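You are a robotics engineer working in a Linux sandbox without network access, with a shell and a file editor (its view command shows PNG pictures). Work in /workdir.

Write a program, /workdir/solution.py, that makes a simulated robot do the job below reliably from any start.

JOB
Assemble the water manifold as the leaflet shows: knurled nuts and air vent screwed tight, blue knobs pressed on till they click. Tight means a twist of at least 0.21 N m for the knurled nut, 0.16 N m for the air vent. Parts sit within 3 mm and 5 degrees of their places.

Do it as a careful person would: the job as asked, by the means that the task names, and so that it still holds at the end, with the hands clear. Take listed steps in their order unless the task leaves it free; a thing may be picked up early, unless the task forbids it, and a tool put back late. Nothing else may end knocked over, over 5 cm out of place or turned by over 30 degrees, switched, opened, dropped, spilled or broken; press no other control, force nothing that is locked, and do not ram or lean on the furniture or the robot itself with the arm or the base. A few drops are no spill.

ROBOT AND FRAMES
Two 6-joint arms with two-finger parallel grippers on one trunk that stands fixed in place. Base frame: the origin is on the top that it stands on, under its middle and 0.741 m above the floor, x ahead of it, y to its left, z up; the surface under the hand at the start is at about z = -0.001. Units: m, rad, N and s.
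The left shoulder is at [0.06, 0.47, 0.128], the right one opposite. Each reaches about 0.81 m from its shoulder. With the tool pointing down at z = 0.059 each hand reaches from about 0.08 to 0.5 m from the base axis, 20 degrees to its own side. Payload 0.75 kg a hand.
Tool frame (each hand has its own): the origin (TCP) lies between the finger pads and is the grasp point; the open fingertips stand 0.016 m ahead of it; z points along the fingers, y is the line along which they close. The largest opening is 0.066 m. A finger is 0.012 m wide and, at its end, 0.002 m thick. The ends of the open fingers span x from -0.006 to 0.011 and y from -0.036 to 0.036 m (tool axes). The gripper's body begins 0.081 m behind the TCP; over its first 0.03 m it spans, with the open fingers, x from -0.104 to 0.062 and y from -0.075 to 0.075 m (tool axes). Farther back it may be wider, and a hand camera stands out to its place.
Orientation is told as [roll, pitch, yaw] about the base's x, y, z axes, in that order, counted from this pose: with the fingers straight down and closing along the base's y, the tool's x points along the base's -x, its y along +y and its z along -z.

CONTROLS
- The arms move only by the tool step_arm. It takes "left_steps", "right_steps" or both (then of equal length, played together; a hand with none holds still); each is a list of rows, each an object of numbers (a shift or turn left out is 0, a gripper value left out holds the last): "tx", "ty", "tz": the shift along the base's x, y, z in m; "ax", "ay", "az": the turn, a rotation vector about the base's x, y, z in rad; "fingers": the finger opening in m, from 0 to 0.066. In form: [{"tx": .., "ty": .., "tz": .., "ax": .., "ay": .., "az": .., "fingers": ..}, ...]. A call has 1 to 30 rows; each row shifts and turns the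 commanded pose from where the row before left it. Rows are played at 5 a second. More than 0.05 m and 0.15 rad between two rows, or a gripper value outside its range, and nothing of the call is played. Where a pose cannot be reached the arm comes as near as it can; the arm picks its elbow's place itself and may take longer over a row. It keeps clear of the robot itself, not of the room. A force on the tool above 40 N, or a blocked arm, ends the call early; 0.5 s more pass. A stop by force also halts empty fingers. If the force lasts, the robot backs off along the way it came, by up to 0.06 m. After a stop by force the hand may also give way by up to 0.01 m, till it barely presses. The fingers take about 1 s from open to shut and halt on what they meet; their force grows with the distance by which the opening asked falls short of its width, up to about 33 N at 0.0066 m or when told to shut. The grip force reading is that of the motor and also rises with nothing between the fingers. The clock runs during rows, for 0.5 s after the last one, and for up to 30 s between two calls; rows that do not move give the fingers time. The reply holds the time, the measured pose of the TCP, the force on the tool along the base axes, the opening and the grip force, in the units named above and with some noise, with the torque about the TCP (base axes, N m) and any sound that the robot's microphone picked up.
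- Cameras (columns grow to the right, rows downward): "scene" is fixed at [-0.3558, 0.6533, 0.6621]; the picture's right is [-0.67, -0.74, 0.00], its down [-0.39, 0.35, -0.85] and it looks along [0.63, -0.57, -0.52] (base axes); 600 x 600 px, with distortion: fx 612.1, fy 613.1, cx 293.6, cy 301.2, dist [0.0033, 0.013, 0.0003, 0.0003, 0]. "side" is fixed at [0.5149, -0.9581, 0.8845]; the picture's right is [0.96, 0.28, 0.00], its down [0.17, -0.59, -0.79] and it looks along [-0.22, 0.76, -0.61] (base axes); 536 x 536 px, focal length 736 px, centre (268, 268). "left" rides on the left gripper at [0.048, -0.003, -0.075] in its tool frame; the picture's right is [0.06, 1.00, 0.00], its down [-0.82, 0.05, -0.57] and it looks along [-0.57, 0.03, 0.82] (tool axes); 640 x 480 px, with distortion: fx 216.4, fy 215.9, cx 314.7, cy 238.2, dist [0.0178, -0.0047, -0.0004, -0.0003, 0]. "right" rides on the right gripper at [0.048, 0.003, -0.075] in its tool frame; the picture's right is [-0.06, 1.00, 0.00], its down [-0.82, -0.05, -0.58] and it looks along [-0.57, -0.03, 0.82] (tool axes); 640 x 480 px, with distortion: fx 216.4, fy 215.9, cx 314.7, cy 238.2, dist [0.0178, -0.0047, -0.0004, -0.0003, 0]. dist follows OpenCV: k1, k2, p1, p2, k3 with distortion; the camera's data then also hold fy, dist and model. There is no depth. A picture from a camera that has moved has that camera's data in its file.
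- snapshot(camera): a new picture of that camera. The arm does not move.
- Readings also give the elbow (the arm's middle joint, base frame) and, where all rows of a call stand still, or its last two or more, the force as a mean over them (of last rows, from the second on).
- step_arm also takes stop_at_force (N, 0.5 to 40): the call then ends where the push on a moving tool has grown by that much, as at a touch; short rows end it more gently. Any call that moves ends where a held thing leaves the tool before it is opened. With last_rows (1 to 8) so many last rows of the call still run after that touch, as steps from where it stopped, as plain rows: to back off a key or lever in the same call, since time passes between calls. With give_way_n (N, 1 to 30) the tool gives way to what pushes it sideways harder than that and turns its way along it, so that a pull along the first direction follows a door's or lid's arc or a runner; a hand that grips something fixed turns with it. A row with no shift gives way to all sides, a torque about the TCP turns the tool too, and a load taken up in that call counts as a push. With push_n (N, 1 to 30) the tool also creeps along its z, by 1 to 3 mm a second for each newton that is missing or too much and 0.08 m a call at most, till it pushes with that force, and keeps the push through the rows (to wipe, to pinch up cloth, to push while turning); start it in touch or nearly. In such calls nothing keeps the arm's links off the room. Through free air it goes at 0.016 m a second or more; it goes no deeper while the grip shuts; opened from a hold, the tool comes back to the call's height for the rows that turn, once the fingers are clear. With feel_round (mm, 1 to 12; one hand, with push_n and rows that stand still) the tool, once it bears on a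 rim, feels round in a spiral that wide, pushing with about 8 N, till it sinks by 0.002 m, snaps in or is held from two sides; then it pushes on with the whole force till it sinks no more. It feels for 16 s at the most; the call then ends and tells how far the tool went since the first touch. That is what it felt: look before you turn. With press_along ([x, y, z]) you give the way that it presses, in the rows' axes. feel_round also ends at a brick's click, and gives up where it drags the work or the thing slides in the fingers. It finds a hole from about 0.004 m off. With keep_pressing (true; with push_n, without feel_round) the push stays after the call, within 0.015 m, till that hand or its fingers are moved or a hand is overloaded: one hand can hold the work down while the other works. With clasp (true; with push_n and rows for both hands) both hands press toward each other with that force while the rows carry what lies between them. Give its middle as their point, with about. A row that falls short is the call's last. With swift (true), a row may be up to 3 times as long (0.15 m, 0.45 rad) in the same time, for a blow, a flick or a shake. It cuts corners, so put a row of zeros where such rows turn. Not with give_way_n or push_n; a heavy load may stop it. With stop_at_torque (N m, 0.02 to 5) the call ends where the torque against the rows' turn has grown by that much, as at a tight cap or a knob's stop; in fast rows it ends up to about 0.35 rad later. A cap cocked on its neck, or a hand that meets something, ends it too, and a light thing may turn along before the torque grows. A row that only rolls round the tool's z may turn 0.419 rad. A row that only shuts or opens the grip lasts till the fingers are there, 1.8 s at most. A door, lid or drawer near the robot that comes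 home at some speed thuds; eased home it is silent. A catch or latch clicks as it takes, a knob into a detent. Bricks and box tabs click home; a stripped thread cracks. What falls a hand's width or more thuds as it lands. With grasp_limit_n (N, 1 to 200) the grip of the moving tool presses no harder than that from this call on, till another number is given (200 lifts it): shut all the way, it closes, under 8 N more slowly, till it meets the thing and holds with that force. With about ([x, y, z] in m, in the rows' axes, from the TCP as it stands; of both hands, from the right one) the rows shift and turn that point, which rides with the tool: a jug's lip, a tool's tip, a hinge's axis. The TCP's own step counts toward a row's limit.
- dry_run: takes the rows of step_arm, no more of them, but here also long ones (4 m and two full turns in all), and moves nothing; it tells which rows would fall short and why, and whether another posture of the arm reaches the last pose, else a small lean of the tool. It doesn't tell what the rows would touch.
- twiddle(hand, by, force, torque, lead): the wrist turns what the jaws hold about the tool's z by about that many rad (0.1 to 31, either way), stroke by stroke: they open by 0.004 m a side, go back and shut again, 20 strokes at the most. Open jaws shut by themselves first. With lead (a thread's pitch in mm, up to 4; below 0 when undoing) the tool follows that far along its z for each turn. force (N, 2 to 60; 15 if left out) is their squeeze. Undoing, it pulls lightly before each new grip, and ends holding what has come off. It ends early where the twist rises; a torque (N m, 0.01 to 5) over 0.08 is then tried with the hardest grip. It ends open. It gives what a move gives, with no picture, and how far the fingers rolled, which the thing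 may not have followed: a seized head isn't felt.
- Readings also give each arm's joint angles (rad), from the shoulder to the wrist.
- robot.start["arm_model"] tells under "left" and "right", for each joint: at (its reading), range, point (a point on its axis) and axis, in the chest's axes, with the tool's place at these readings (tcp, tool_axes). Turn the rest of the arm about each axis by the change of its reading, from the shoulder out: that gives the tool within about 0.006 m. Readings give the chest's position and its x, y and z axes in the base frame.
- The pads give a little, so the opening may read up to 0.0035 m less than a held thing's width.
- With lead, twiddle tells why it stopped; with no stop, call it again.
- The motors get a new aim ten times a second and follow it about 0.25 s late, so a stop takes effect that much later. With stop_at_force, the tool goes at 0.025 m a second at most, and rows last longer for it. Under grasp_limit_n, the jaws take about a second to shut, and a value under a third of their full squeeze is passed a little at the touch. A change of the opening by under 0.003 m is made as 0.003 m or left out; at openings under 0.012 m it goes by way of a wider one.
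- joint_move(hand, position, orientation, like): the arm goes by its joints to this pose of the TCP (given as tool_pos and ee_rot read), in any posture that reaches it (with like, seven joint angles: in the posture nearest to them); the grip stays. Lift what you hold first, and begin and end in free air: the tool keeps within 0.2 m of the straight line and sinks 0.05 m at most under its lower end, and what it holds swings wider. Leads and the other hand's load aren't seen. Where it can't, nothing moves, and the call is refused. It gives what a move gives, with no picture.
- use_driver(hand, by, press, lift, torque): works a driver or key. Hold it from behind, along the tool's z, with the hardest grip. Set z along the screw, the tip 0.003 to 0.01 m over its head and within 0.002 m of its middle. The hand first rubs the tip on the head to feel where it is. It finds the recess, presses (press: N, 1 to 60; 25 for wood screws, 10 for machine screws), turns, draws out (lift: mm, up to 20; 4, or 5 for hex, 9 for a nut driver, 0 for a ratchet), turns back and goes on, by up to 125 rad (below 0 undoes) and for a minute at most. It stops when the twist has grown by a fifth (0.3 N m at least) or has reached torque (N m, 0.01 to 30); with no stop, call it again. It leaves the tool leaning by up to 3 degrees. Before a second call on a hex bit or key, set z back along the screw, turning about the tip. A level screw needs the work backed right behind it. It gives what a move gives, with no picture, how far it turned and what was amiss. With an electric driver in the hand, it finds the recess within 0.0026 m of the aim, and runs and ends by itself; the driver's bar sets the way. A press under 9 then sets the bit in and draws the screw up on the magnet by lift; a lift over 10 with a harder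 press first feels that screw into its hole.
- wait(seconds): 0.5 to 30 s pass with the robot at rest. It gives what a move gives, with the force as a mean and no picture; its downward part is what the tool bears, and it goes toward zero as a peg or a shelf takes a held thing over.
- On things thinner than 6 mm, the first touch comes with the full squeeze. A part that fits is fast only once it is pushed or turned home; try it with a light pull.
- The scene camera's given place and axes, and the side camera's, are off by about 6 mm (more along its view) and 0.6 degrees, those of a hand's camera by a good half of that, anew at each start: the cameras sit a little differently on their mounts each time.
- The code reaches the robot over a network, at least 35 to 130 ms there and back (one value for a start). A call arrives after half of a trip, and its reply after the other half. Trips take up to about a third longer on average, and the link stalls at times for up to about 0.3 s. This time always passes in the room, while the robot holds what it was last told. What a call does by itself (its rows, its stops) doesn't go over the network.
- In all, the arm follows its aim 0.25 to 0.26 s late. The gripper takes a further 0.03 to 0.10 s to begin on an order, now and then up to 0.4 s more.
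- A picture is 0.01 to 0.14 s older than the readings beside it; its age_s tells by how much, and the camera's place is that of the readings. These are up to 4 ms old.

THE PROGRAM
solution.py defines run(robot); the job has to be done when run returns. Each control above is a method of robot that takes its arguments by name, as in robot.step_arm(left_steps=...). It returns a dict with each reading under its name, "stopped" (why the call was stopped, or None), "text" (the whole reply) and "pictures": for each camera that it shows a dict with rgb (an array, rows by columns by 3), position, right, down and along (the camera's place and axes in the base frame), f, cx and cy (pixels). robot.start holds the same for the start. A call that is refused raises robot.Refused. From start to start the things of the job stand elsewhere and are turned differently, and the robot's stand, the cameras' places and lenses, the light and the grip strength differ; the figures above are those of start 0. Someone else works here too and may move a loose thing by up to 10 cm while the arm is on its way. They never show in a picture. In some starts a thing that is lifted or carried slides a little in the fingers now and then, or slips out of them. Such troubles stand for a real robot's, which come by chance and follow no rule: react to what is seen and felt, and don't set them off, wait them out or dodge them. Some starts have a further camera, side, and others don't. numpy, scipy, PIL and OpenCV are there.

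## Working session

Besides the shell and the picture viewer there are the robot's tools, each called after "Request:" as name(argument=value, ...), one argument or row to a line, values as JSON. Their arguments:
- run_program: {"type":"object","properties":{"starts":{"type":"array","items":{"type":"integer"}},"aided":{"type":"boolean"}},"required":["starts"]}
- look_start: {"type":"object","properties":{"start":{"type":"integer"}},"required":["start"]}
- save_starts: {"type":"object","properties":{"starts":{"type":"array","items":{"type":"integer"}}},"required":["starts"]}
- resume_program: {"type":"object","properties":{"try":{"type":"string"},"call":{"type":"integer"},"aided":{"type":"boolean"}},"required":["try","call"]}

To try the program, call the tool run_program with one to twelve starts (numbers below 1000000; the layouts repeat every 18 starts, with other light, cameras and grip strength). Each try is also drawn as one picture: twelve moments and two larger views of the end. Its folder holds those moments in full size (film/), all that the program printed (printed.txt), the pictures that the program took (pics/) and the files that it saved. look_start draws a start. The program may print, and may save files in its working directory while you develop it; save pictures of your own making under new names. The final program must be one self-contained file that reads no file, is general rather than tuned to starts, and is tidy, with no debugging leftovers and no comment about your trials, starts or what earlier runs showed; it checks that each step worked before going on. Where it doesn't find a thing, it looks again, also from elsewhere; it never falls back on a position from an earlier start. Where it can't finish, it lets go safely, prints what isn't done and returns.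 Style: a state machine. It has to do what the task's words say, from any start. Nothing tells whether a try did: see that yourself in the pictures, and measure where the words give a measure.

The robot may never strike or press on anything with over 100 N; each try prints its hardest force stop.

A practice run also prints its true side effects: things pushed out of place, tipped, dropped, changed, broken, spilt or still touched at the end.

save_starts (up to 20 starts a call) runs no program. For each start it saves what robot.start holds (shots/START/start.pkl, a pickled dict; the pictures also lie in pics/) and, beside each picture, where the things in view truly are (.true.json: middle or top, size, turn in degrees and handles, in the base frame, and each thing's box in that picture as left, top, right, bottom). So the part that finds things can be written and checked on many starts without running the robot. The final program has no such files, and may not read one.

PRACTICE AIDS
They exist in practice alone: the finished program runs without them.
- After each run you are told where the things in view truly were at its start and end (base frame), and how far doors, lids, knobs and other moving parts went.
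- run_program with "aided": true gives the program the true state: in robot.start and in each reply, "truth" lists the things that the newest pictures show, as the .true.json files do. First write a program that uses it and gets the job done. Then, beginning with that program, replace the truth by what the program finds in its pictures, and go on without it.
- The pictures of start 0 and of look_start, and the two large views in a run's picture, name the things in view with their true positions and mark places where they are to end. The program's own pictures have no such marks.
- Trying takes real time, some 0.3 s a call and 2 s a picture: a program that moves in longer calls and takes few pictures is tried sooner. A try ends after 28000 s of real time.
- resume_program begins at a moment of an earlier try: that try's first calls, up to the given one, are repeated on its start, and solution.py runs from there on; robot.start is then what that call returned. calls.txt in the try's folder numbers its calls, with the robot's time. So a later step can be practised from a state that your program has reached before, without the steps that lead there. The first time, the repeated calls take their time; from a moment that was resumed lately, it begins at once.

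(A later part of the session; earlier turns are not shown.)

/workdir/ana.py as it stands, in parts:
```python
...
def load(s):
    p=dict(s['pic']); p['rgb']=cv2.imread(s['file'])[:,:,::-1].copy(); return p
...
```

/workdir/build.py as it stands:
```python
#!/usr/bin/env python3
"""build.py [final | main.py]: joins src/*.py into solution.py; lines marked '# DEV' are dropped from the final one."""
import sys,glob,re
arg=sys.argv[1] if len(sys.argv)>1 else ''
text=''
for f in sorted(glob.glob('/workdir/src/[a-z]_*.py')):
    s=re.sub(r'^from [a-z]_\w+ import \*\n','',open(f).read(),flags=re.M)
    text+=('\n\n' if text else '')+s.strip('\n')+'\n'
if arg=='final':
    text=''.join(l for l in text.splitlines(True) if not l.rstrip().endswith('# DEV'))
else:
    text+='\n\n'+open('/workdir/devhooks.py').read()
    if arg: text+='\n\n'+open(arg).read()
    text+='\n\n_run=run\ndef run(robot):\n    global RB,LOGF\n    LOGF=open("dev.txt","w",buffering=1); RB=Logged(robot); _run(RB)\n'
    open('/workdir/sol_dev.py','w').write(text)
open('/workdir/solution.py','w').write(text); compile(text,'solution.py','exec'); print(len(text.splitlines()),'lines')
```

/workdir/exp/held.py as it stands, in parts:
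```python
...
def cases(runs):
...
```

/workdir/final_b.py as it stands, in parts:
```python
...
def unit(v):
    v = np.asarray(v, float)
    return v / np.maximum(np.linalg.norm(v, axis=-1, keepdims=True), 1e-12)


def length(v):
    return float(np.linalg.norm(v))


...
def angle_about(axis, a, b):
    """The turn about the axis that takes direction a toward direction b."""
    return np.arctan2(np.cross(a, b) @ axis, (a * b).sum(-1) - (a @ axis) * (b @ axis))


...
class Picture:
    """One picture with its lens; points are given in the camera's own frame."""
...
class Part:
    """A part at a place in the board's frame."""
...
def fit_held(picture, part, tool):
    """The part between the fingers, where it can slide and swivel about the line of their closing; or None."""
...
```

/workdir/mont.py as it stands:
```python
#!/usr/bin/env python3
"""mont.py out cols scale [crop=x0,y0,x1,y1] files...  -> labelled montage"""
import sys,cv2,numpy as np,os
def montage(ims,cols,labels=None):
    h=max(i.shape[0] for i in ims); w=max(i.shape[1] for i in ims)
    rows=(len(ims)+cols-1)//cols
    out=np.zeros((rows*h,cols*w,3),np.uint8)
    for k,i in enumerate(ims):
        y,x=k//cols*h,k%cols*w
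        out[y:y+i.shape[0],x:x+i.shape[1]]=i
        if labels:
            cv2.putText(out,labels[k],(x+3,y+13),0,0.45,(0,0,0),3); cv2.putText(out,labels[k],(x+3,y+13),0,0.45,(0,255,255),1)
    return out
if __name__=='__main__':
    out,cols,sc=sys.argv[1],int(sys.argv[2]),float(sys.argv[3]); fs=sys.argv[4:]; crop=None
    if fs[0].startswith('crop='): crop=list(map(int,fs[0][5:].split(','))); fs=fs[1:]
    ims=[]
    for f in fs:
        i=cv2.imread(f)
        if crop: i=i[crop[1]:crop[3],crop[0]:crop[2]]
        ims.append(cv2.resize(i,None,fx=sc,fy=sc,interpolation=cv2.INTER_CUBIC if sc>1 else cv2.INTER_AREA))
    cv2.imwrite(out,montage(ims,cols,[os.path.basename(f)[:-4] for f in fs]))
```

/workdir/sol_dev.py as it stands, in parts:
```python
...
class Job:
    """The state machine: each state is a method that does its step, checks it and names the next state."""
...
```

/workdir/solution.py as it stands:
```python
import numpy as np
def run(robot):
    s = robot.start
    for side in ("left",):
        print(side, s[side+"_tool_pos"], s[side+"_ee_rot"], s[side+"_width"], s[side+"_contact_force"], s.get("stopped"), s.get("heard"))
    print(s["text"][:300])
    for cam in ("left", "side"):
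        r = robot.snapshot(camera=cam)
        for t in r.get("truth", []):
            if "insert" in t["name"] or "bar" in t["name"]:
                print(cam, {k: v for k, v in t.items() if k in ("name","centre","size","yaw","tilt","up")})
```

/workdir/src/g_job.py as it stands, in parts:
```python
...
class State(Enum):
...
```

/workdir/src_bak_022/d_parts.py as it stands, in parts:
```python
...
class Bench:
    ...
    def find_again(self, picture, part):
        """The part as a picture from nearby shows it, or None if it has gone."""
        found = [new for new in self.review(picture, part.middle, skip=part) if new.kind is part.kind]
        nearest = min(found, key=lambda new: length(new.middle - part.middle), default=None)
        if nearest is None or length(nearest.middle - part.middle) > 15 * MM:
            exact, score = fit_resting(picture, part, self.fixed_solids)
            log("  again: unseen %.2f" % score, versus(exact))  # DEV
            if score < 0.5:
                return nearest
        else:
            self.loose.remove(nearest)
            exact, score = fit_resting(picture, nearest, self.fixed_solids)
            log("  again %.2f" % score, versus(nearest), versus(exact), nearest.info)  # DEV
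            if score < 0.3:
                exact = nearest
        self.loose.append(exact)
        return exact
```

```bash
cd /workdir && cat > exp/q1.py <<'E'
import sys,glob,re
for f in sorted(sum((glob.glob(f'runs/{p}*/dev.txt') for p in sys.argv[1:]),[])):
    move=None; block=[]
    for l in open(f):
        l=l.rstrip()
        if '  move ' in l: move=l
        if '== PUT_ON' in l: block=[l]
        elif block and '== ' in l:
            pr=[b for b in block if 'proud' in b]; he=[b for b in block if ' held ' in b]
            m=re.search(r'lean (-?\d+)/(-?\d+)',move); tilted=abs(int(m.group(2)))>8
            if tilted or len(pr)>1:
                print(f.split('/')[1][1:],block[0].split()[0],re.sub(r'\[.*?\]','',move.split('move ')[1])[:70].replace('seat','').replace('cost','c'))
                if he: print('     ',he[-1].split('held')[1])
                print('     ',' >> '.join(p.split('proud')[1].split('] [')[0]+']' for p in pr), l.split('==')[1].split()[0])
            block=[]
        elif block: block.append(l)
E
python3 exp/q1.py 028 030 | cut -c1-170 | head -150
```

```text
28_start57 36 l insert  t104 ->  100 c 11.1 pitch 67 lean 36/67 open 29
       0.58 [-0.9 0.0 13.9] change [-1.4 0.0 0.8] 1.4 err[-0.3 0.9 -0.8] t2/1
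       [-0.3 -0.9 2.9] >>  [1.4 -0.2 -2.8] CHECK
28_start57 155 r insert  t0 ->  -80 c 1.4 pitch 0 lean 0/0 open 29
       from two sides; the commanded pose is now the measured one', 'the right tool went since the first touch': [0.0006, -0.0011, -0.0023], 'stopped in row 6 (right hand
       [-0.3 0.3 2.5] >>  [0.7 -0.7 0.3] PRESS_HOME
28_start57 446 r r vent  t89 ->  -136 c 7.8 pitch 59 lean 29/59 open 47
       0.85 [4.1 0.1 14.4] change [0.0 0.1 0.3] -0.3 err[-0.6 0.4 0.1] t1/1
       [0.0 -0.6 0.8] CHECK
28_start57 506 r e knob  t0 ->  -20 c 1.3 pitch 0 lean 0/0 open 53
       from two sides; the commanded pose is now the measured one', 'the right tool went since the first touch': [-0.0007, 0.0002, -0.0089], 'stopped in row 6 (right hand
       [0.6 -0.1 3.9] >>  [-0.2 -0.4 -4.7] PRESS_HOME
28_start58 431 r r vent  t89 ->  -136 c 7.6 pitch 52 lean 37/52 open 47
       0.87 [2.7 0.0 13.1] change [0.5 0.0 0.5] 0.4 err[0.7 0.5 0.2] t1/1
       [0.1 -0.8 0.3] CHECK
28_start58 583 r e knob  t23 ->  40 c 2.3 pitch 0 lean 23/0 open 53
       0.69 [3.6 0.2 11.6] change [0.6 0.2 -0.6] 0.8 err[-0.6 -0.5 -0.6] t1/1
       [3.4 1.1 2.5] >>  [2.6 1.5 0.0] PRESS_HOME
28_start60 35 l insert  t104 ->  100 c 11.1 pitch 67 lean 36/67 open 29
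       from two sides; the commanded pose is now the measured one', 'the left tool went since the first touch': [-0.0007, 0.0016, -0.0029], 'stopped in row 6 (left hand)'
       [0.2 0.1 3.7] >>  [-0.1 1.2 0.7] CHECK
28_start60 70 l insert  t0 ->  40 c 1.4 pitch 0 lean 0/0 open 29
       0.49 [3.7 -0.1 13.1] change [0.5 -0.1 -0.4] 0.3 err[0.4 0.3 -0.9] t1/0
       [0.1 -0.9 4.1] >>  [4.5 -0.2 -3.1] PRESS_HOME
28_start60 172 r insert  t0 ->  -20 c 1.6 pitch 0 lean 0/0 open 29
       from two sides; the commanded pose is now the measured one', 'the right tool went since the first touch': [0.0018, 0.0016, -0.0051], 'stopped in row 6 (right hand)
       [0.4 0.6 2.7] >>  [2.3 1.3 -2.9] PRESS_HOME
28_start60 474 r r vent  t89 ->  -136 c 8.8 pitch 67 lean 22/67 open 47
       0.82 [2.6 0.1 13.2] change [0.9 0.1 0.9] 0.2 err[-0.5 0.8 -0.4] t1/1
       [0.1 -0.2 0.9] CHECK
28_start60 625 r e knob  t0 ->  40 c 6.1 pitch 0 lean 0/0 open 53
       0.70 [3.5 0.1 11.1] change [-0.1 0.1 -0.6] 1.4 err[-0.9 -0.5 0.1] t1/0
       [-0.4 -0.9 4.0] >>  [-1.3 -2.0 -0.8] PRESS_HOME
28_start64 37 l insert  t104 ->  100 c 10.8 pitch 67 lean 36/67 open 29
       0.53 [-1.3 0.1 15.4] change [-1.7 0.1 2.3] 1.2 err[-0.8 0.2 -1.2] t2/1
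       [0.0 -0.7 1.1] CHECK
28_start64 364 r r vent  t89 ->  -136 c 13.6 pitch 67 lean 22/67 open 47
       0.78 [2.2 0.2 10.5] change [0.1 0.2 -0.6] -0.1 err[-0.3 0.3 0.3] t1/1
       [-1.1 0.2 1.1] CHECK
28_start64 496 l e knob  t0 ->  100 c 1.2 pitch 0 lean 0/0 open 53
       from two sides; the commanded pose is now the measured one', 'the left tool went since the first touch': [0.0002, 0.0003, -0.0085], 'stopped in row 6 (left hand)':
       [-0.3 -0.6 3.8] >>  [-0.1 -0.1 -4.7] PRESS_HOME
28_start64 524 r e knob  t0 ->  -80 c 2.2 pitch 0 lean 0/0 open 53
       from two sides; the commanded pose is now the measured one', 'the right tool went since the first touch': [-0.0009, -0.0002, -0.0086], 'stopped in row 6 (right han
       [0.3 0.1 3.4] >>  [-1.2 -0.2 -5.9] PRESS_HOME
28_start65 68 l insert  t104 ->  100 c 11.5 pitch 67 lean 36/67 open 29
       0.59 [-0.2 0.0 12.2] change [0.3 0.0 -0.5] 1.0 err[0.1 0.7 1.1] t1/1
       [-0.4 -0.3 0.9] CHECK
28_start65 103 l insert  t0 ->  40 c 1.3 pitch 0 lean 0/0 open 29
       0.59 [4.2 0.0 18.0] change [-1.1 0.1 2.7] 2.7 err[-1.2 1.4 1.5] t3/4
       [0.1 0.2 2.3] >>  [-2.5 1.1 -3.5] PRESS_HOME
28_start65 166 l insert  t0 ->  -20 c 3.0 pitch 0 lean 0/0 open 29
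       0.54 [3.2 -0.1 14.8] change [-0.5 -0.1 0.9] 0.2 err[-1.2 1.6 0.4] t1/1
       [-0.7 -0.7 2.9] >>  [0.3 -0.8 -4.2] PRESS_HOME
28_start65 765 r r vent  t89 ->  -136 c 7.7 pitch 52 lean 37/52 open 47
       from two sides; the commanded pose is now the measured one', 'the right tool went since the first touch': [-0.0001, -0.001, -0.0052], 'stopped in row 6 (right hand
       [-0.3 0.8 5.5] >>  [-0.3 -0.3 0.4] CHECK
28_start65 862 r e knob  t0 ->  40 c 1.5 pitch 0 lean 0/0 open 53
       from two sides; the commanded pose is now the measured one', 'the right tool went since the first touch': [0.0008, -0.0001, -0.0089], 'stopped in row 6 (right hand
       [-0.2 -0.2 3.7] >>  [-0.2 -0.2 -5.3] PRESS_HOME
28_start65 891 r e knob  t0 ->  -20 c 1.9 pitch 0 lean 0/0 open 53
       from two sides; the commanded pose is now the measured one', 'the right tool went since the first touch': [0.0006, -0.0009, -0.0094], 'stopped in row 6 (right hand
       [-0.6 0.6 4.9] >>  [0.2 -1.2 -5.2] PRESS_HOME
28_start67 38 l insert  t104 ->  100 c 11.0 pitch 67 lean 36/67 open 29
       0.51 [-2.5 0.4 17.9] change [-2.5 0.4 4.4] 2.3 err[1.8 1.7 0.1] t2/0
       [0.5 0.1 2.3] >>  [0.3 1.3 -6.3] CHECK
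28_start67 403 r r vent  t89 ->  -136 c 9.0 pitch 59 lean 29/59 open 47
       from two sides; the commanded pose is now the measured one', 'the right tool went since the first touch': [0.0005, -0.0009, -0.0052], 'stopped in row 6 (right hand
       [0.4 0.7 5.3] >>  [0.9 0.1 0.3] CHECK
28_start69 41 l insert  t104 ->  40 c 23.6 pitch -75 lean 36/75 open 24
       0.53 [5.9 -0.2 12.4] change [0.1 -0.0 -0.4] -0.3 err[3.1 0.6 1.3] t2/0
       [2.0 0.6 4.7] >>  [2.4 1.5 -0.5] CHECK
28_start69 184 r insert  t0 ->  -20 c 2.6 pitch 0 lean 0/0 open 29
       from two sides; the commanded pose is now the measured one', 'the right tool went since the first touch': [0.0004, 0.0005, -0.0035], 'stopped in row 6 (right hand)
       [0.3 0.5 2.6] >>  [0.3 0.6 -1.2] PRESS_HOME
28_start69 582 r e knob  t0 ->  100 c 1.7 pitch 0 lean 0/0 open 53
       from two sides; the commanded pose is now the measured one', 'the right tool went since the first touch': [0.0, -0.001, -0.0088], 'stopped in row 6 (right hand)': 
       [-0.6 0.8 4.8] >>  [-0.6 -0.5 -3.9] PRESS_HOME
28_start69 608 r e knob  t0 ->  -80 c 2.5 pitch 0 lean 0/0 open 53
       from two sides; the commanded pose is now the measured one', 'the right tool went since the first touch': [-0.0009, -0.0003, -0.0089], 'stopped in row 6 (right han
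       [0.3 1.6 3.7] >>  [-0.5 0.7 -5.6] PRESS_HOME
28_start69 637 r e knob  t0 ->  40 c 5.7 pitch 0 lean 0/0 open 53
       from two sides; the commanded pose is now the measured one', 'the right tool went since the first touch': [-0.0008, -0.0002, -0.0083], 'stopped in row 6 (right han
       [0.3 0.2 3.5] >>  [-0.4 -0.4 -3.9] PRESS_HOME
28_start74 54 r insert  t104 ->  -80 c 13.2 pitch -75 lean 29/75 open 29
       0.54 [7.5 0.1 11.2] change [-1.2 -0.0 1.5] -1.1 err[-2.8 0.4 0.7] t2/1
       [-0.4 0.1 4.5] >>  [-1.7 -0.4 -3.2] CHECK
28_start74 534 r e knob  t0 ->  -20 c 1.5 pitch 0 lean 0/0 open 53
       from two sides; the commanded pose is now the measured one', 'the right tool went since the first touch': [-0.0013, 0.0002, -0.0093], 'stopped in row 6 (right hand
       [1.3 -0.5 4.1] >>  [-0.1 -0.8 -4.5] PRESS_HOME
28_start74 582 r e knob  t0 ->  40 c 6.7 pitch 0 lean 0/0 open 53
       from two sides; the commanded pose is now the measured one', 'the right tool went since the first touch': [-0.0002, -0.0012, -0.0072], 'stopped in row 6 (right han
       [0.8 1.1 6.7] >>  [0.3 -0.2 -1.2] PRESS_HOME
28_start77 492 r e knob  t0 ->  -80 c 1.8 pitch 0 lean 0/0 open 53
       from two sides; the commanded pose is now the measured one', 'the right tool went since the first touch': [-0.0006, 0.0004, -0.0085], 'stopped in row 6 (right hand
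       [0.3 -0.2 3.8] >>  [-0.1 0.2 -4.5] PRESS_HOME
28_start84 38 l insert  t103 ->  100 c 11.0 pitch 67 lean 36/67 open 29
       0.60 [-1.2 -0.1 14.4] change [-0.9 -0.1 0.7] 1.7 err[-0.7 0.5 0.3] t1/0
       [0.3 0.2 1.3] CHECK
28_start84 126 l insert  t2 ->  -80 c 2.8 pitch 0 lean 2/0 open 29
       from two sides; the commanded pose is now the measured one', 'the left tool went since the first touch': [0.0004, -0.0007, -0.0041], 'stopped in row 6 (left hand)'
       [0.7 -0.4 2.8] >>  [0.7 -1.1 -1.4] PRESS_HOME
30_start1004 35 l insert  t104 ->  100 c 11.2 pitch 67 lean 36/67 open 29
       0.53 [-0.3 -0.3 13.6] change [-0.0 -0.2 -0.1] -0.3 err[-0.3 -0.6 -0.5] t1/0
       [-0.1 0.2 2.6] >>  [-0.2 1.4 -1.8] CHECK
30_start1004 74 l insert  t0 ->  40 c 1.3 pitch 0 lean 0/0 open 29
       from two sides; the commanded pose is now the measured one', 'the left tool went since the first touch': [-0.0006, 0.0006, -0.0038], 'stopped in row 6 (left hand)'
       [-0.0 -0.3 2.5] >>  [-0.7 0.1 -0.9] PRESS_HOME
30_start1004 471 r r vent  t90 ->  -136 c 7.8 pitch 52 lean 37/52 open 47
       0.82 [3.3 0.2 12.1] change [0.0 0.2 -0.2] 0.5 err[0.7 0.8 -0.2] t1/1
       [-0.7 0.2 0.7] CHECK
30_start1005 40 l insert  t104 ->  40 c 24.1 pitch -75 lean 36/75 open 24
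       from two sides; the commanded pose is now the measured one', 'the left tool went since the first touch': [-0.0006, 0.0014, -0.0054], 'stopped in row 6 (left hand)'
       [1.8 1.2 2.8] >>  [0.5 2.2 -2.5] CHECK
30_start1007 64 l insert  t0 ->  40 c 1.3 pitch 0 lean 0/0 open 29
       from two sides; the commanded pose is now the measured one', 'the left tool went since the first touch': [0.0, -0.0001, -0.0029], 'stopped in row 6 (left hand)': '
       [0.9 -0.7 3.9] >>  [0.8 -0.8 0.1] PRESS_HOME
30_start1007 385 r r vent  t89 ->  -136 c 10.0 pitch 67 lean 23/67 open 47
       0.80 [0.8 0.1 11.9] change [-2.2 0.1 -0.3] 0.3 err[-1.0 0.3 0.6] t0/1
       [-0.1 -0.6 0.4] CHECK
30_start1007 452 r e knob  t0 ->  -20 c 1.5 pitch 0 lean 0/0 open 53
       from two sides; the commanded pose is now the measured one', 'the right tool went since the first touch': [-0.0009, -0.0003, -0.0087], 'stopped in row 6 (right han
       [0.5 0.3 3.8] >>  [-0.1 0.0 -4.4] PRESS_HOME
30_start1012 451 r r vent  t90 ->  -136 c 7.6 pitch 52 lean 37/52 open 47
       0.87 [3.5 -0.1 13.6] change [0.6 -0.1 0.8] 0.1 err[0.9 0.8 0.9] t0/1
       [-0.7 -0.1 1.0] CHECK
30_start1012 605 r e knob  t23 ->  40 c 2.5 pitch 0 lean 23/0 open 53
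       from two sides; the commanded pose is now the measured one', 'the right tool went since the first touch': [-0.0012, -0.0019, -0.0068], 'stopped in row 6 (right han
       [1.3 1.6 3.3] >>  [0.4 -0.7 -2.9] PRESS_HOME
30_start1013 459 r e knob  t0 ->  -80 c 1.8 pitch 0 lean 0/0 open 53
       from two sides; the commanded pose is now the measured one', 'the right tool went since the first touch': [-0.0005, -0.0004, -0.0095], 'stopped in row 6 (right han
       [0.7 0.5 4.2] >>  [0.4 0.3 -4.8] PRESS_HOME
30_start1013 488 l e knob  t0 ->  40 c 2.3 pitch 0 lean 0/0 open 53
       from two sides; the commanded pose is now the measured one', 'the left tool went since the first touch': [-0.0002, 0.0005, -0.0086], 'stopped in row 6 (left hand)'
       [0.1 -0.6 3.3] >>  [-0.0 -0.6 -4.5] PRESS_HOME
30_start1014 35 l insert  t104 ->  100 c 11.1 pitch 67 lean 36/67 open 29
       0.52 [0.1 0.1 15.0] change [-0.9 0.1 0.8] 1.4 err[1.0 -0.7 -0.5] t1/1
       [0.8 -1.5 2.9] >>  [-1.0 0.9 -1.8] CHECK
30_start1014 81 l insert  t0 ->  40 c 1.4 pitch 0 lean 0/0 open 29
       from two sides; the commanded pose is now the measured one', 'the left tool went since the first touch': [0.0017, 0.0004, -0.0077], 'stopped in row 6 (left hand)':
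       [-0.0 -0.6 5.1] >>  [1.2 0.1 -3.7] PRESS_HOME
30_start1014 189 r insert  t0 ->  -20 c 1.7 pitch 0 lean 0/0 open 29
       from two sides; the commanded pose is now the measured one', 'the right tool went since the first touch': [0.0006, 0.0017, -0.0044], 'stopped in row 6 (right hand)
       [0.1 -0.5 2.7] >>  [1.2 0.9 -1.4] PRESS_HOME
30_start1014 554 r r vent  t90 ->  -136 c 8.9 pitch 59 lean 30/59 open 47
       0.81 [3.5 -0.0 13.2] change [0.2 -0.0 -0.1] 0.3 err[-0.3 -0.3 0.2] t0/1
       [-0.3 0.2 0.9] CHECK
30_start1014 641 l e knob  t0 ->  100 c 1.6 pitch 0 lean 0/0 open 53
       from two sides; the commanded pose is now the measured one', 'the left tool went since the first touch': [-0.0013, 0.0007, -0.0093], 'stopped in row 6 (left hand)'
       [0.9 -1.1 4.5] >>  [-0.5 -0.4 -4.3] PRESS_HOME
```

Request:
resume_program(
  try="032_start1039",
  call=43,
)

```text
start 1039: the program ran to its end; ended at 112 s after 2 calls; force stops 0; side effects: mf valve0 is still touched; picture: runs/035_start1039/film.png
truly, at the start (base frame, m): valve insert middle [0.112, 0.233, 0.002], turned 136.0 degrees; valve insert middle [0.245, 0.181, 0.024], turned -37.0 degrees; valve insert middle [0.223, 0.224, 0.024], turned 83.0 degrees; valve insert middle [0.357, 0.005, 0.024], turned 52.0 degrees; knurled nut middle [0.34, 0.227, 0.009], turned -163.0 degrees; valve knob middle [0.173, -0.201, 0.011], turned 136.0 degrees; knurled nut middle [0.366, -0.084, 0.009], turned -143.0 degrees; valve knob middle [0.319, -0.25, 0.011], turned -90.0 degrees; knurled nut middle [0.42, 0.241, 0.009], turned -90.0 degrees; valve knob middle [0.344, 0.12, 0.011], turned 47.0 degrees; knurled nut middle [0.419, 0.039, 0.009], turned 128.0 degrees; valve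 knob middle [0.424, -0.111, 0.011], turned -176.0 degrees; air vent middle [0.435, -0.255, 0.016], turned -53.0 degrees; manifold bar middle [0.247, -0.007, 0.033], turned -90.0 degrees; water manifold board middle [0.317, -0.005, 0.001], turned -90.0 degrees; water manifold leaflet middle [0.588, 0.196, 0.126], turned -89.0 degrees
truly, at the end (base frame, m): valve insert middle [0.235, 0.088, 0.089], turned -168.0 degrees; valve insert middle [0.245, 0.181, 0.024], turned -37.0 degrees; valve insert middle [0.223, 0.224, 0.024], turned 83.0 degrees; valve insert middle [0.357, 0.005, 0.024], turned 52.0 degrees; knurled nut middle [0.34, 0.227, 0.009], turned -163.0 degrees; valve knob middle [0.173, -0.201, 0.011], turned 136.0 degrees; knurled nut middle [0.366, -0.084, 0.009], turned -143.0 degrees; valve knob middle [0.319, -0.25, 0.011], turned -90.0 degrees; knurled nut middle [0.42, 0.241, 0.009], turned -90.0 degrees; valve knob middle [0.344, 0.12, 0.011], turned 47.0 degrees; knurled nut middle [0.419, 0.039, 0.009], turned 128.0 degrees; valve knob middle [0.424, -0.111, 0.011], turned -176.0 degrees; air vent middle [0.434, -0.258, 0.016], turned -116.0 degrees; manifold bar middle [0.247, -0.007, 0.033], turned -90.0 degrees; water manifold board middle [0.317, -0.005, 0.001], turned -90.0 degrees; water manifold leaflet middle [0.588, 0.196, 0.126], turned -89.0 degrees
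left [0.2125, 0.075, 0.0966] [-0.166, 1.204, 2.892] 0.0116 [-1.8, -9.4, 7.8] None None
time: 112.1
left_tool_pos: [0.2125, 0.075, 0.0966]
left_ee_rot: [-0.166, 1.204, 2.892]
left_contact_force: [-1.8, -9.4, 7.8]
left_mean force: [0.2, 0.26, 7.34]
left_wrist_torque: [0.0, -0.23, 0.15]
left_width: 0.0116
left_gripper_force: 32.8
left_joint angles: [1.66, 0.403, 0.0, 1.96, -1.302, 1.328,
```

```bash
cd /workdir && cat > exp/q2.py <<'E'
import sys,glob,re,numpy as np
rows=[]
for f in sorted(sum((glob.glob(f'runs/{p}*/dev.txt') for p in sys.argv[1:]),[])):
    move=None; block=[]
    for l in open(f):
        l=l.rstrip()
        if '  move ' in l: move=l
        if '== PUT_ON' in l: block=[l]
        elif block and '== ' in l:
            pr=[np.array(b.split('proud [')[1].split(']')[0].split(),float) for b in block if 'proud' in b]
            m=re.search(r'lean (-?\d+)/(-?\d+)',move)
            st=[re.search(r"'stopped': '(.*?)[;']",b) for b in block if 'first touch' in b or 'felt' in b]
            if pr: rows.append((move.split('move ')[1][2:8],int(m.group(2))>8,f.split('/')[1][1:],block[0].split()[0],pr,(st[0].group(1)[30:] if st and st[0] else ''),l.split('==')[1].split()[0]))
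            block=[]
        elif block: block.append(l)
import collections
for key in sorted({r[:2] for r in rows}):
    R=[r for r in rows if r[:2]==key]; F=[r for r in R if len(r[4])>1]
    last=np.array([r[4][-1] for r in R])
    print(key,'n',len(R),'felt',len(F),'final side max %.1f  z max %.1f'%(np.hypot(*last[:,:2].T).max(),last[:,2].max()), 'sink min %.1f'%min([r[4][0][2]-r[4][1][2] for r in F] or [0]))
    for r in R:
        p=r[4][-1]
        if np.hypot(*p[:2])>3.5 or p[2]>1.8 and len(r[4])>1 or p[2]>2.2: print('    ',*r[2:])
print(collections.Counter(r[5] for r in rows))
E
python3 exp/q2.py 021 022 023 028 030 | cut -c1-200
```

```text
('e knob', False) n 152 felt 42 final side max 3.0  z max 1.6 sink min 2.5
('ed nut', False) n 165 felt 4 final side max 5.0  z max 7.9 sink min 1.4
     21_start41 331 [array([ 4.7,  4.1, 10.5]), array([4.3, 6.2, 8.5]), array([0.3, 4.8, 7.9])]  RECOVER
     21_start41 345 [array([ 1.8, -0. ,  3.7]), array([ 1.2, -1. ,  2.3]), array([4.5, 2.1, 2.4])]  it sank and bears again, or is held from two sides SCREW
('insert', False) n 145 felt 41 final side max 4.5  z max 2.2 sink min 1.2
     23_start51 88 [array([0.2, 0.2, 4.7]), array([-0.7, -3.8, -2.2])] it sank and bears again, or is held from two sides PRESS_HOME
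     28_start60 70 [array([ 0.1, -0.9,  4.1]), array([ 4.5, -0.2, -3.1])]  PRESS_HOME
('insert', True) n 22 felt 15 final side max 4.7  z max 2.0 sink min 3.0
     22_start11 60 [array([ 1.1, -0.7,  3.3]), array([ 4.3, -1.9, -2.7])] it sank and bears again, or is held from two sides CHECK
('r vent', False) n 13 felt 1 final side max 1.1  z max 1.1 sink min 4.7
('r vent', True) n 26 felt 5 final side max 1.3  z max 2.6 sink min 4.4
     21_start43 388 [array([1.6, 0.4, 7.7]), array([1.2, 0. , 2.9]), array([1. , 0. , 2.6])]  it sank and bears again, or is held from two sides CHECK
Counter({'': 436, ' it sank and bears again, or is held from two sides': 45, 'it sank and bears again, or is held from two sides': 42})
```

```bash
cd /workdir && cat > exp/m10.py <<'E'
_check = Job.check
def _first_only(self):
    _check(self)
    return State.END
Job.check = _first_only
Job.recover = lambda self: State.END
E
python3 build.py exp/m10.py
```

```text
1987 lines
```

Request:
resume_program(
  try="032_start1039",
  call=0,
  aided=true,
)

```text
refused: call: 1 to 587 in that try
```

```bash
cd /workdir && cat >> exp/m10.py <<'E'
def run(robot):
    Job(robot).run()
    raise RuntimeError("experiment only")
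E
python3 build.py exp/m10.py
```

```text
1990 lines
```

Request:
run_program(
  starts=[1039],
  aided=true,
)

```text
start 1039: the program crashed; ended at 117 s after 47 calls; force stops 0; side effects: none; picture: runs/036_start1039/film.png
truly, at the start (base frame, m): valve insert middle [0.112, 0.233, 0.002], turned 136.0 degrees; valve insert middle [0.245, 0.181, 0.024], turned -37.0 degrees; valve insert middle [0.223, 0.224, 0.024], turned 83.0 degrees; valve insert middle [0.357, 0.005, 0.024], turned 52.0 degrees; knurled nut middle [0.34, 0.227, 0.009], turned -163.0 degrees; valve knob middle [0.173, -0.201, 0.011], turned 136.0 degrees; knurled nut middle [0.366, -0.084, 0.009], turned -143.0 degrees; valve knob middle [0.319, -0.25, 0.011], turned -90.0 degrees; knurled nut middle [0.42, 0.241, 0.009], turned -90.0 degrees; valve knob middle [0.344, 0.12, 0.011], turned 47.0 degrees; knurled nut middle [0.419, 0.039, 0.009], turned 128.0 degrees; valve knob middle [0.424, -0.111, 0.011], turned -176.0 degrees; air vent middle [0.435, -0.255, 0.016], turned -53.0 degrees; manifold bar middle [0.247, -0.007, 0.033], turned -90.0 degrees; water manifold board middle [0.317, -0.005, 0.001], turned -90.0 degrees; water manifold leaflet middle [0.588, 0.196, 0.126], turned -89.0 degrees
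truly, at the end (base frame, m): valve insert middle [0.245, 0.094, 0.086], turned -168.0 degrees; valve insert middle [0.245, 0.181, 0.024], turned -37.0 degrees; valve insert middle [0.223, 0.224, 0.024], turned 83.0 degrees; valve insert middle [0.357, 0.005, 0.024], turned 52.0 degrees; knurled nut middle [0.34, 0.227, 0.009], turned -163.0 degrees; valve knob middle [0.173, -0.201, 0.011], turned 136.0 degrees; knurled nut middle [0.366, -0.084, 0.009], turned -143.0 degrees; valve knob middle [0.319, -0.25, 0.011], turned -90.0 degrees; knurled nut middle [0.42, 0.241, 0.009], turned -90.0 degrees; valve knob middle [0.344, 0.12, 0.011], turned 47.0 degrees; knurled nut middle [0.419, 0.039, 0.009], turned 128.0 degrees; valve knob middle [0.424, -0.111, 0.011], turned -176.0 degrees; air vent middle [0.437, -0.252, 0.016], turned 64.0 degrees; manifold bar middle [0.247, -0.007, 0.033], turned -90.0 degrees; water manifold board middle [0.317, -0.005, 0.001], turned -90.0 degrees; water manifold leaflet middle [0.588, 0.196, 0.126], turned -89.0 degrees
Not done: the valve insert at +100 mm along the bar.
Not done: the valve insert at +40 mm along the bar.
Not done: the valve insert at -20 mm along the bar.
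Not done: the valve insert at -80 mm along the bar.
Not done: the knurled nut at +100 mm along the bar.
Not done: the knurled nut at +40 mm along the bar.
Not done: the knurled nut at -20 mm along the bar.
Not done: the knurled nut at -80 mm along the bar.
Not done: the air vent at -136 mm along the bar.
Not done: the valve knob at +100 mm along the bar.
Not done: the valve knob at +40 mm along the bar.
Not done: the valve knob at -20 mm along the bar.
Not done: the valve knob at -80 mm along the bar.
Traceback (most recent call last):
  File "solution.py", line 1990, in run
    LOGF=open("dev.txt","w",buffering=1); RB=Logged(robot); _run(RB)
                                                            ~~~~^^^^
  File "solution.py", line 1984, in run
    raise RuntimeError("experiment only")
RuntimeError: experiment only
```

```bash
cd /workdir && d=$(ls -d runs/036*); sed -n '/== APPROACH/,$p' $d/dev.txt | cut -c1-330 | head -50; ls $d/dbg
```

```text
23 == APPROACH t48 real 59 cpu 15
23   move l insert [-203.2 239.9 0.9] t104 -> seat 100 cost 10.9 pitch 67 lean 36/67 open 29
23   route 27 crowd 0
24   route 45 crowd 0
28   see left bar 0.46 n 23 [1.8 -0.3 0.9 | 0.2 0.1 0.2]
28   see left board 0.93 n 139 [0.3 0.9 -0.5 | -0.2 0.0 -0.0]
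28   again q 0.52 e 0.53 shows 1.00 err[1.7 3.4 -0.1] t104/104
28 == PICK t76 real 82 cpu 16
33     settle [0.2 -0.9 -0.3 | -0.2 -0.1 -0.2]
34     settle [-0.1 -0.7 0.0 | -0.2 -0.2 -0.2]
35   width 11.6 32.8 [0.2 -0.7 13.2]
36 == PUT_ON t87 real 93 cpu 16
36   route 50 crowd 9
39   see left bar 0.63 n 64 [-0.4 -2.4 0.5 | 0.1 -0.1 -0.1]
39   see left board 0.93 n 134 [0.3 -0.9 1.3 | -0.1 0.2 -0.1]
39   heldfit 0.52
39   held 0.52 [-3.0 0.1 18.4] change [-3.2 0.1 5.2] 1.4 err[3.0 0.9 -2.2] t1/1
40     settle [0.3 -0.6 0.7 | 0.0 0.0 0.1]
41   proud [1.2 -0.6 1.7] [-1.8  1.1  8.2]
42 == CHECK t102 real 116 cpu 16
44   route 37 crowd 4
47   see left bar 0.68 n 356 [-0.2 0.4 0.2 | 0.0 0.1 -0.1]
47   see left board 0.96 n 164 [-0.0 0.3 0.6 | 0.0 0.1 -0.1]
47   CHECK valve insert 0.71 like 0.40 up 11.0 1 err[1.9 0.8 -0.7] t1/1
0028_hover.jpg
0039_held.jpg
0047_check.jpg
```

```bash
cd /workdir && cat exp/h5.py | head -70; cat exp/off.py | head -60; sed -n '/^def fit_part/,/^def fit_held/p' final_b.py | head -60; python3 mont.py v/a.jpg 3 1.25 runs/036_start1039/dbg/0039_held.jpg $(ls runs/028_start67/dbg/004*held* | head -1) $(ls runs/028_start69/dbg/004*held* | head -1) $(ls runs/028_start74/dbg/005*held* | head -1) $(ls runs/028_start65/dbg/007*held* | head -1) $(ls runs/028_start84/dbg/004*held* | head -1)
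```

```text
import sys,glob,time,pickle,os; sys.path.insert(0,'/workdir/exp')
from held import *
C='exp/held.pkl'
if not os.path.exists(C):
    L=[]
    for name,p,part,tool,t in cases([d[5:] for d in sorted(glob.glob('runs/02[12368]_*')) if 'start39' not in d]):
        if length(t[1]-part.middle)>.015: continue
        L.append((name,dict(rgb=np.uint8(p.rgb[60:330,170:470]*255+.5),f=p.focal[0],fy=p.focal[1],cx=p.centre[0]+.4-170,cy=p.centre[1]+.4-60,dist=p.dist,right=EX,down=EY,along=EZ,position=EZ),p.camera,KINDS.index(part.kind),part.middle,part.axis,tool,p.opening,t[1],t[2]))
    pickle.dump(L,open(C,'wb'))
L=pickle.load(open(C,'rb')); rng=np.random.default_rng(0); R={}; LAST=[]; ims=[]
sol_dev.log=lambda *a:LAST.append(a[0])
for name,data,cam,k,mid,axis,tool,opening,tm,tt in L:
    kind=KINDS[k]
    if len(sys.argv)>1 and sys.argv[1] not in kind.name: continue
    p=Picture(data); p.camera=cam; part=Part(kind,mid,axis)
    if abs(part.tilt/DEG-tt)>6: continue
    pitch=angle_about(tool[:3,1],axis,-tool[:3,2])/DEG
    for rep in range(3):
        st=(rep>0)*np.r_[mm(rng.normal(0,1.5),0,rng.normal(0,2)),0,rng.normal(0,3)*DEG,0]
        P=tool@nudged(inverse(tool)@part.pose,st); p.fits=[]
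        got=fit_held(p,Part(kind,P[:3,3],P[:3,2]),tool); s=float(LAST[-1].split()[-1])
        e=(length(got.middle-tm)/MM,abs(got.tilt/DEG-tt)) if got else (20,20)
        R.setdefault((kind.name,int(np.sign(pitch)*(abs(pitch)>40))),[]).append((s,*e))
        if e[0]>4.5 or e[1]>5:
            print(name,kind.name,'pitch %d'%pitch,rep,s,np.round(e,1)); ims.append(sketch(p,[min(p.fits,key=lambda f:length((cam@f.pose)[:3,3]-got.middle) if got else -f.score)],3,(95,70,195,190)))
for k,v in sorted(R.items()): print(k,len(v),np.percentile(v,[0,5,50,95,100],axis=0).T.round(2).tolist())
if ims: grid(ims[:12],4,'v/a.png')
import sys; sys.path.insert(0,'/workdir')
from sol_dev import *
import ana, sol_dev
class Fake:
    def __init__(s,d):
        s.start,s.shots=ana.shots(d)
        for c in s.start['pictures']: s.start['pictures'][c]['rgb']=np.zeros((9,9,3),np.uint8)
        s.link=Link(s); s.arms={h:Arm(s.link,h) for h in('left','right')}
    def at(s,k):
        s.k=k; sh=s.shots[k]; s.link.reply=sh['state']; return s.arms[sh['cam']]
    def snapshot(s,camera): return {'pictures':{camera:ana.load(s.shots[s.k])}}
def truths(start,T=None):
    B=ana.board_true(start['truth']); out=[]
    for t in (T or start['truth']):
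        k=[k for k in KINDS if k.name==t['name']]
        if k: out.append((k[0],carry(inverse(B),t['centre']),t.get('tilt') or 0,t))
    return out
def views(d):
    start,shots=ana.shots(d); notes={n:data for n,name,tag,data in ana.readlog(d) if name=='note' and tag=='cam'}
    for s in shots:
        if s['n'] in notes:
            side,cam,mount=notes[s['n']][:3]; p=Picture(ana.load(s)); p.camera=cam; p.fits=[]; p.n=s['n']; p.bar=None; p.truth=s['truth']
            p.free=p.outside([carry(inverse(mount),h) for h in finger_hulls(s['state'][side+'_width'])],3); yield start,p
def grid(ims,cols,path):
    ims=list(ims); ims+=[ims[0]*0]*(-len(ims)%cols); cv2.imwrite(path,np.vstack([np.hstack(ims[i:i+cols]) for i in range(0,len(ims),cols)]))
def fit_part(picture, part, shifts, tilts, axes=np.eye(3), others=(), offsets=np.zeros((1, 6)), pivot=0.0):
    """The part as the picture's edges show it, and their agreement from 0 to 1.

    It may be off by the shifts along the given axes and by the tilts about a pivot so far above its middle,
    and is sought from each of the offsets.
    """
    back, both = inverse(picture.camera), np.kron(np.eye(2), axes)
    seen = np.kron(np.eye(2), back[:3, :3]) @ both
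    others = [(carry(back, a), carry(back, b), r) for a, b, r in others]
    fit = max((Fit(picture, part.kind.shape, back @ part.pose, seen @ inverse(spread_of(shifts, tilts)) @ seen.T,
                   carry(back, part.middle + pivot * EZ), others, back @ nudged(part.pose, both @ offset), spacing=2)
               for offset in offsets), key=lambda f: f.score - 0.008 * f.surprise)
    pose = picture.camera @ fit.pose
    return Part(part.kind, pose[:3, 3], pose[:3, 2]), fit.score


def fit_resting(picture, part, others):
    on_edge = -3 * MM < beyond_board(part.middle) < max(part.kind.height / 2, part.kind.radius)
    tilt = (5 if on_edge else 0.5) * DEG
    headings = (0, -15, 15, -30, 30) if np.sin(part.tilt) > 0.7 else (0,)
    return fit_part(picture, part, mm(3, 3, 0.4), [tilt, tilt, 12 * DEG], others=others,
                    offsets=np.outer(headings, np.eye(6)[5] * DEG))


def fit_held(picture, part, tool):
```

View /workdir/v/a.jpg

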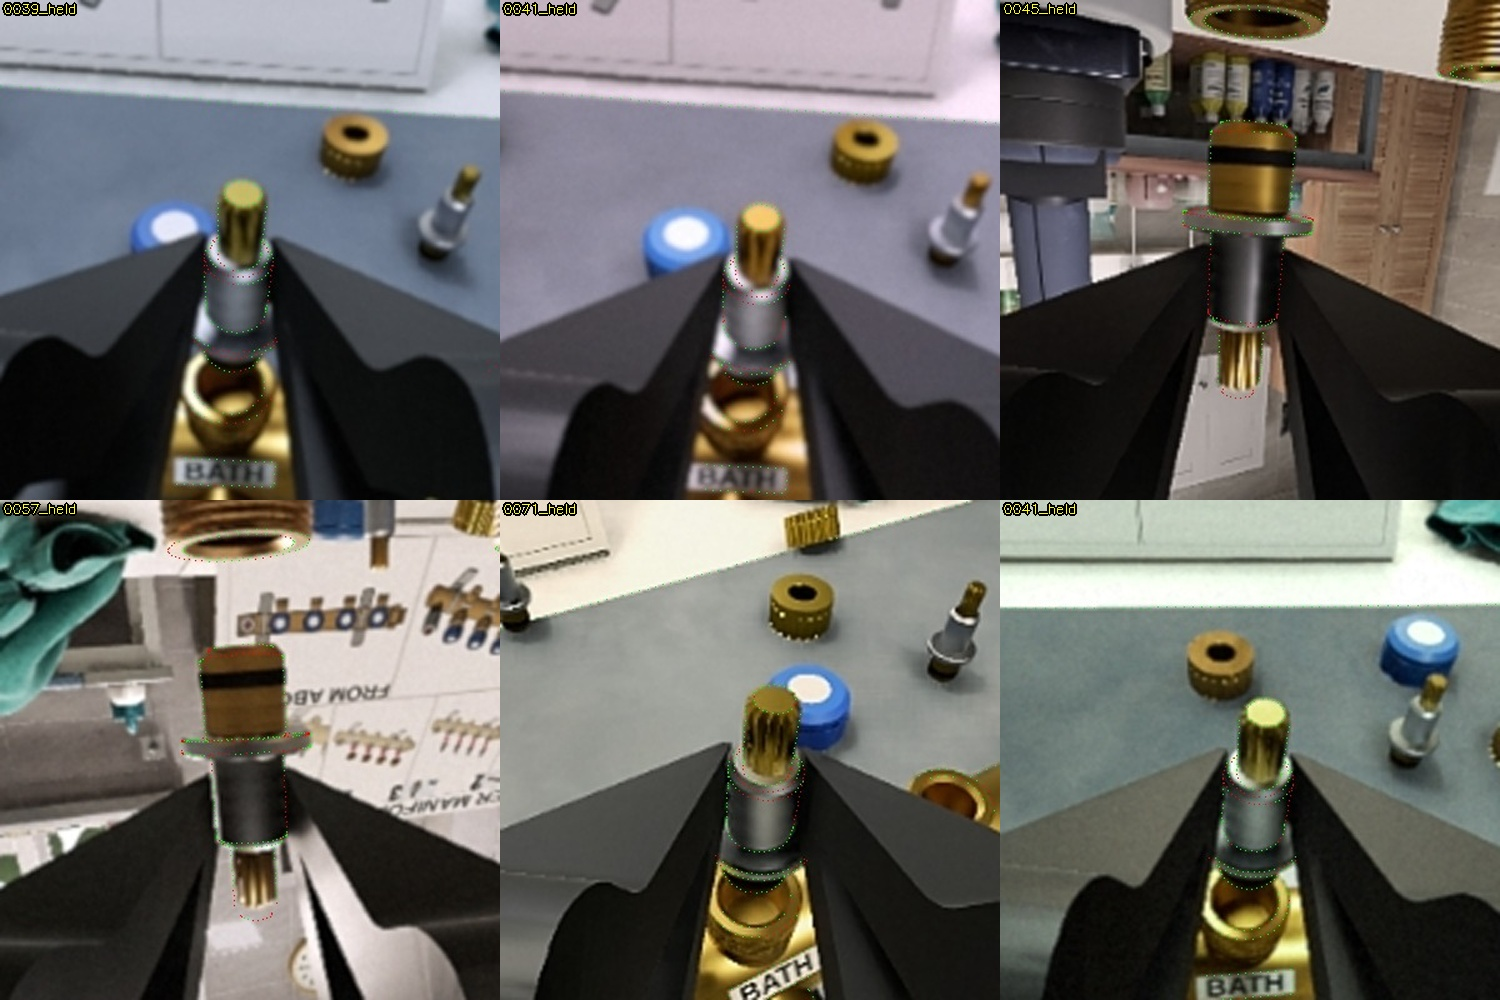

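```bash
cd /workdir && cat exp/held.py; cat > exp/h6.py <<'E'
import sys,glob,time,pickle,os; sys.path.insert(0,'/workdir/exp')
from held import *
C='exp/held2.pkl'
if not os.path.exists(C):
    L=pickle.load(open('exp/held.pkl','rb'))
    for name,p,part,tool,t in cases([d[5:] for d in sorted(glob.glob('runs/03[06]_*'))]):
        if length(t[1]-part.middle)>.015: continue
        L.append((name,dict(rgb=np.uint8(p.rgb[60:330,170:470]*255+.5),f=p.focal[0],fy=p.focal[1],cx=p.centre[0]+.4-170,cy=p.centre[1]+.4-60,dist=p.dist,right=EX,down=EY,along=EZ,position=EZ),p.camera,KINDS.index(part.kind),part.middle,part.axis,tool,p.opening,t[1],t[2]))
    pickle.dump(L,open(C,'wb'))
L=pickle.load(open(C,'rb')); R={}
sol_dev.log=lambda *a:None
for name,data,cam,k,mid,axis,tool,opening,tm,tt in L:
    kind=KINDS[k]
    p=Picture(data); p.camera=cam; part=Part(kind,mid,axis); p.fits=[]
    if abs(part.tilt/DEG-tt)>6: continue
    pitch=angle_about(tool[:3,1],axis,-tool[:3,2])/DEG
    got=fit_held(p,part,tool)
    if not got: continue
    s=unit(mid-cam[:3,3]); a=np.cross(tool[:3,1],s)
    row=[(v-tm)@d/MM for d in (s,a) for v in (mid,got.middle)]
    key=(kind.name,int(np.sign(pitch)*(abs(pitch)>40)))
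    R.setdefault(key,[]).append(row)
    if key[1] and kind is INSERT: print(name,key[1],np.round(row,1))
for k,v in sorted(R.items()):
    v=np.array(v); d=v[:,1]-v[:,0]; g=-(v[:,0]@d)/(d@d)
    print(k,len(v),'mean',v.mean(0).round(1),'rms',np.sqrt((v*v).mean(0)).round(1),'max',abs(v).max(0).round(1),'gain %.2f'%g,[('%.1f/%.1f'%(np.sqrt(((v[:,0]+x*d)**2).mean()),abs(v[:,0]+x*d).max())) for x in (.3,.5,.7)])
E
OMP_NUM_THREADS=1 timeout 550 python3 exp/h6.py | tail -60
```

```text
import sys,re; sys.path.insert(0,'/workdir/exp')
from off import *
sol_dev.QUIET=True
def cases(runs):
    for d in runs:
        d='/workdir/runs/'+d
        lines={}; kind=None
        for l in open(d+'/dev.txt'):
            m=re.match(r'\d+\s+move \w (.{6})',l)
            if m: kind=[k for k in KINDS if k.name[-6:]==m.group(1)][0]; pitch=float(re.search(r'pitch (-?\d+)',l).group(1))
            m=re.match(r'(\d+)\s+held ([\d.]+) \[(.*?)\] change \[(.*?)\]',l)
            if m and kind: lines[int(m.group(1))]=(kind,pitch,(np.array(m.group(3).split(),float)-np.array(m.group(4).split(),float))*MM,l); kind=None
        notes={n:data for n,name,tag,data in ana.readlog(d) if name=='note' and tag=='cam'}
        st,shots=ana.shots(d); BS=[s for s in [st]+shots if any(t['name']=='water manifold board' for t in s['truth'])][0]; shots={s['n']:s for s in shots}
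        for start,p in views(d):
            if p.n in lines:
                kind,pitch,mid,l=lines[p.n]; side,cam,mount=notes[p.n][:3]; tool=cam@inverse(mount)
                axis=inverse(tool_on(kind,pitch*DEG))[:3,2]
                T=[t for t in truths(BS,p.truth) if t[0] is kind]; part=Part(kind,mid,axis).moved(tool)
                if not T: continue
                t=min(T,key=lambda t:length(t[1]-part.middle))
                p.opening=shots[p.n]['state'][side+'_width']; p.mount=mount
                yield d[-11:]+' %d'%p.n,p,part,tool,t
if __name__=='__main__':
    ims=[]
    for name,p,part,tool,t in cases(['018_start18','018_start29','018_start20']):
        if part.kind is not INSERT: continue
        got,score=fit_held(p,part,tool)
        im=sketch(p,[],4,(270,140,360,240)); cv2.putText(im,name,(3,15),0,0.5,(0,0,255)); ims.append(im)
        ims.append(sketch(p,None,4,(270,140,360,240)))
    grid(ims[:16],4,'/workdir/v/a.png')
021_start38 36 -1 [ 2.5 -0.7 -3.7 -1.8]
021_start38 59 1 [-1.3  1.3  0.8  0.4]
021_start48 38 1 [-3.2 -0.7 -0.5 -0.3]
022_start10 40 1 [-2.1  0.6 -1.2 -0.8]
022_start11 64 1 [-1.1 -0.6 -0.2 -0.1]
022_start13 38 1 [-0.8  4.   0.9  0.5]
/022_start6 39 1 [-0.2  1.3  0.5  0.7]
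023_start42 42 1 [-0.6  0.5  0.7  0.6]
023_start47 65 1 [-0.1  0.4  0.3 -0. ]
023_start50 39 1 [-0.7  1.4  0.9  0.2]
023_start56 39 -1 [1.7 2.  1.5 2. ]
023_start56 59 -1 [-0.8 -2.3 -0.3  0.4]
023_start66 41 1 [-2.1 -0.6 -0.6 -0.9]
026_start51 82 1 [-0.7  1.7  1.4 -0.6]
026_start51 133 1 [-1.9  1.9 -0.5 -0.4]
028_start57 39 1 [-1.1  0.2 -0.  -0.9]
028_start60 38 1 [0.2 0.5 0.8 0.3]
028_start64 40 1 [-2.4  0.5 -1.  -1.3]
028_start65 71 1 [-0.5 -1.2  0.4  0.4]
028_start67 41 1 [-4.1  1.1  1.6  1.5]
028_start69 45 -1 [ 1.6 -2.3 -0.2 -1.6]
028_start74 37 -1 [-0.5 -2.4 -0.1 -0. ]
028_start74 57 -1 [-0.2 -1.9 -0.2 -0.9]
028_start84 41 1 [-1.7 -0.7  0.  -0.4]
0_start1004 38 1 [-0.9  0.1 -0.6 -0.7]
0_start1005 44 -1 [ 3.  -1.6 -0.1 -0.6]
0_start1014 38 1 [0.  1.1 0.9 0.5]
6_start1039 39 1 [-2.5  3.5  1.3  0.8]
('air vent', -1) 11 mean [ 0.2 -0.3  0.9  1. ] rms [1.  0.6 1.2 1. ] max [1.3 1.3 2.3 1.5] gain 0.74 ['0.7/0.9', '0.6/1.0', '0.5/1.1']
('air vent', 0) 13 mean [-0.2 -0.5  0.5  0.2] rms [0.7 0.8 0.8 0.8] max [1.2 1.5 1.4 1.4] gain 0.46 ['0.6/1.0', '0.6/1.2', '0.7/1.3']
('air vent', 1) 19 mean [-0.2 -0.2  0.   0.1] rms [0.9 0.5 1.3 0.6] max [1.8 1.1 3.6 1.4] gain 0.78 ['0.7/1.6', '0.5/1.4', '0.5/1.3']
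('knurled nut', -1) 2 mean [-0.3  0.6  0.1  0. ] rms [0.6 0.7 0.5 0.1] max [0.8 0.9 0.6 0.1] gain 0.43 ['0.5/0.5', '0.5/0.6', '0.5/0.7']
('knurled nut', 0) 195 mean [ 0.4 -0.1  0.5  0.2] rms [1.2 0.6 1.2 0.7] max [5.2 1.8 3.6 2.1] gain 0.95 ['1.0/3.6', '0.8/2.5', '0.7/2.1']
('knurled nut', 1) 1 mean [-0.2  0.6  0.  -0.3] rms [0.2 0.6 0.  0.3] max [0.2 0.6 0.  0.3] gain 0.31 ['0.0/0.0', '0.2/0.2', '0.3/0.3']
('valve insert', -1) 7 mean [ 1.  -1.3 -0.4 -0.3] rms [1.8 2.  1.5 1.2] max [3.  2.4 3.7 2. ] gain 0.46 ['1.3/1.8', '1.2/1.9', '1.4/1.9']
('valve insert', 0) 170 mean [0.3 0.6 0.2 0.1] rms [1.3 1.3 1.1 0.6] max [7.4 4.8 3.9 1.8] gain 0.48 ['1.2/6.6', '1.2/6.1', '1.2/5.6']
('valve insert', 1) 21 mean [-1.3  0.8  0.3 -0. ] rms [1.7 1.5 0.8 0.7] max [4.1 4.  1.6 1.5] gain 0.55 ['1.1/2.6', '0.9/2.0', '1.0/2.5']
('valve knob', 0) 180 mean [-0.1 -0.9  0.5  0.4] rms [1.  1.1 1.2 0.7] max [6.2 2.6 3.5 1.9] gain 0.46 ['0.9/4.5', '0.8/3.3', '0.9/2.4']
```

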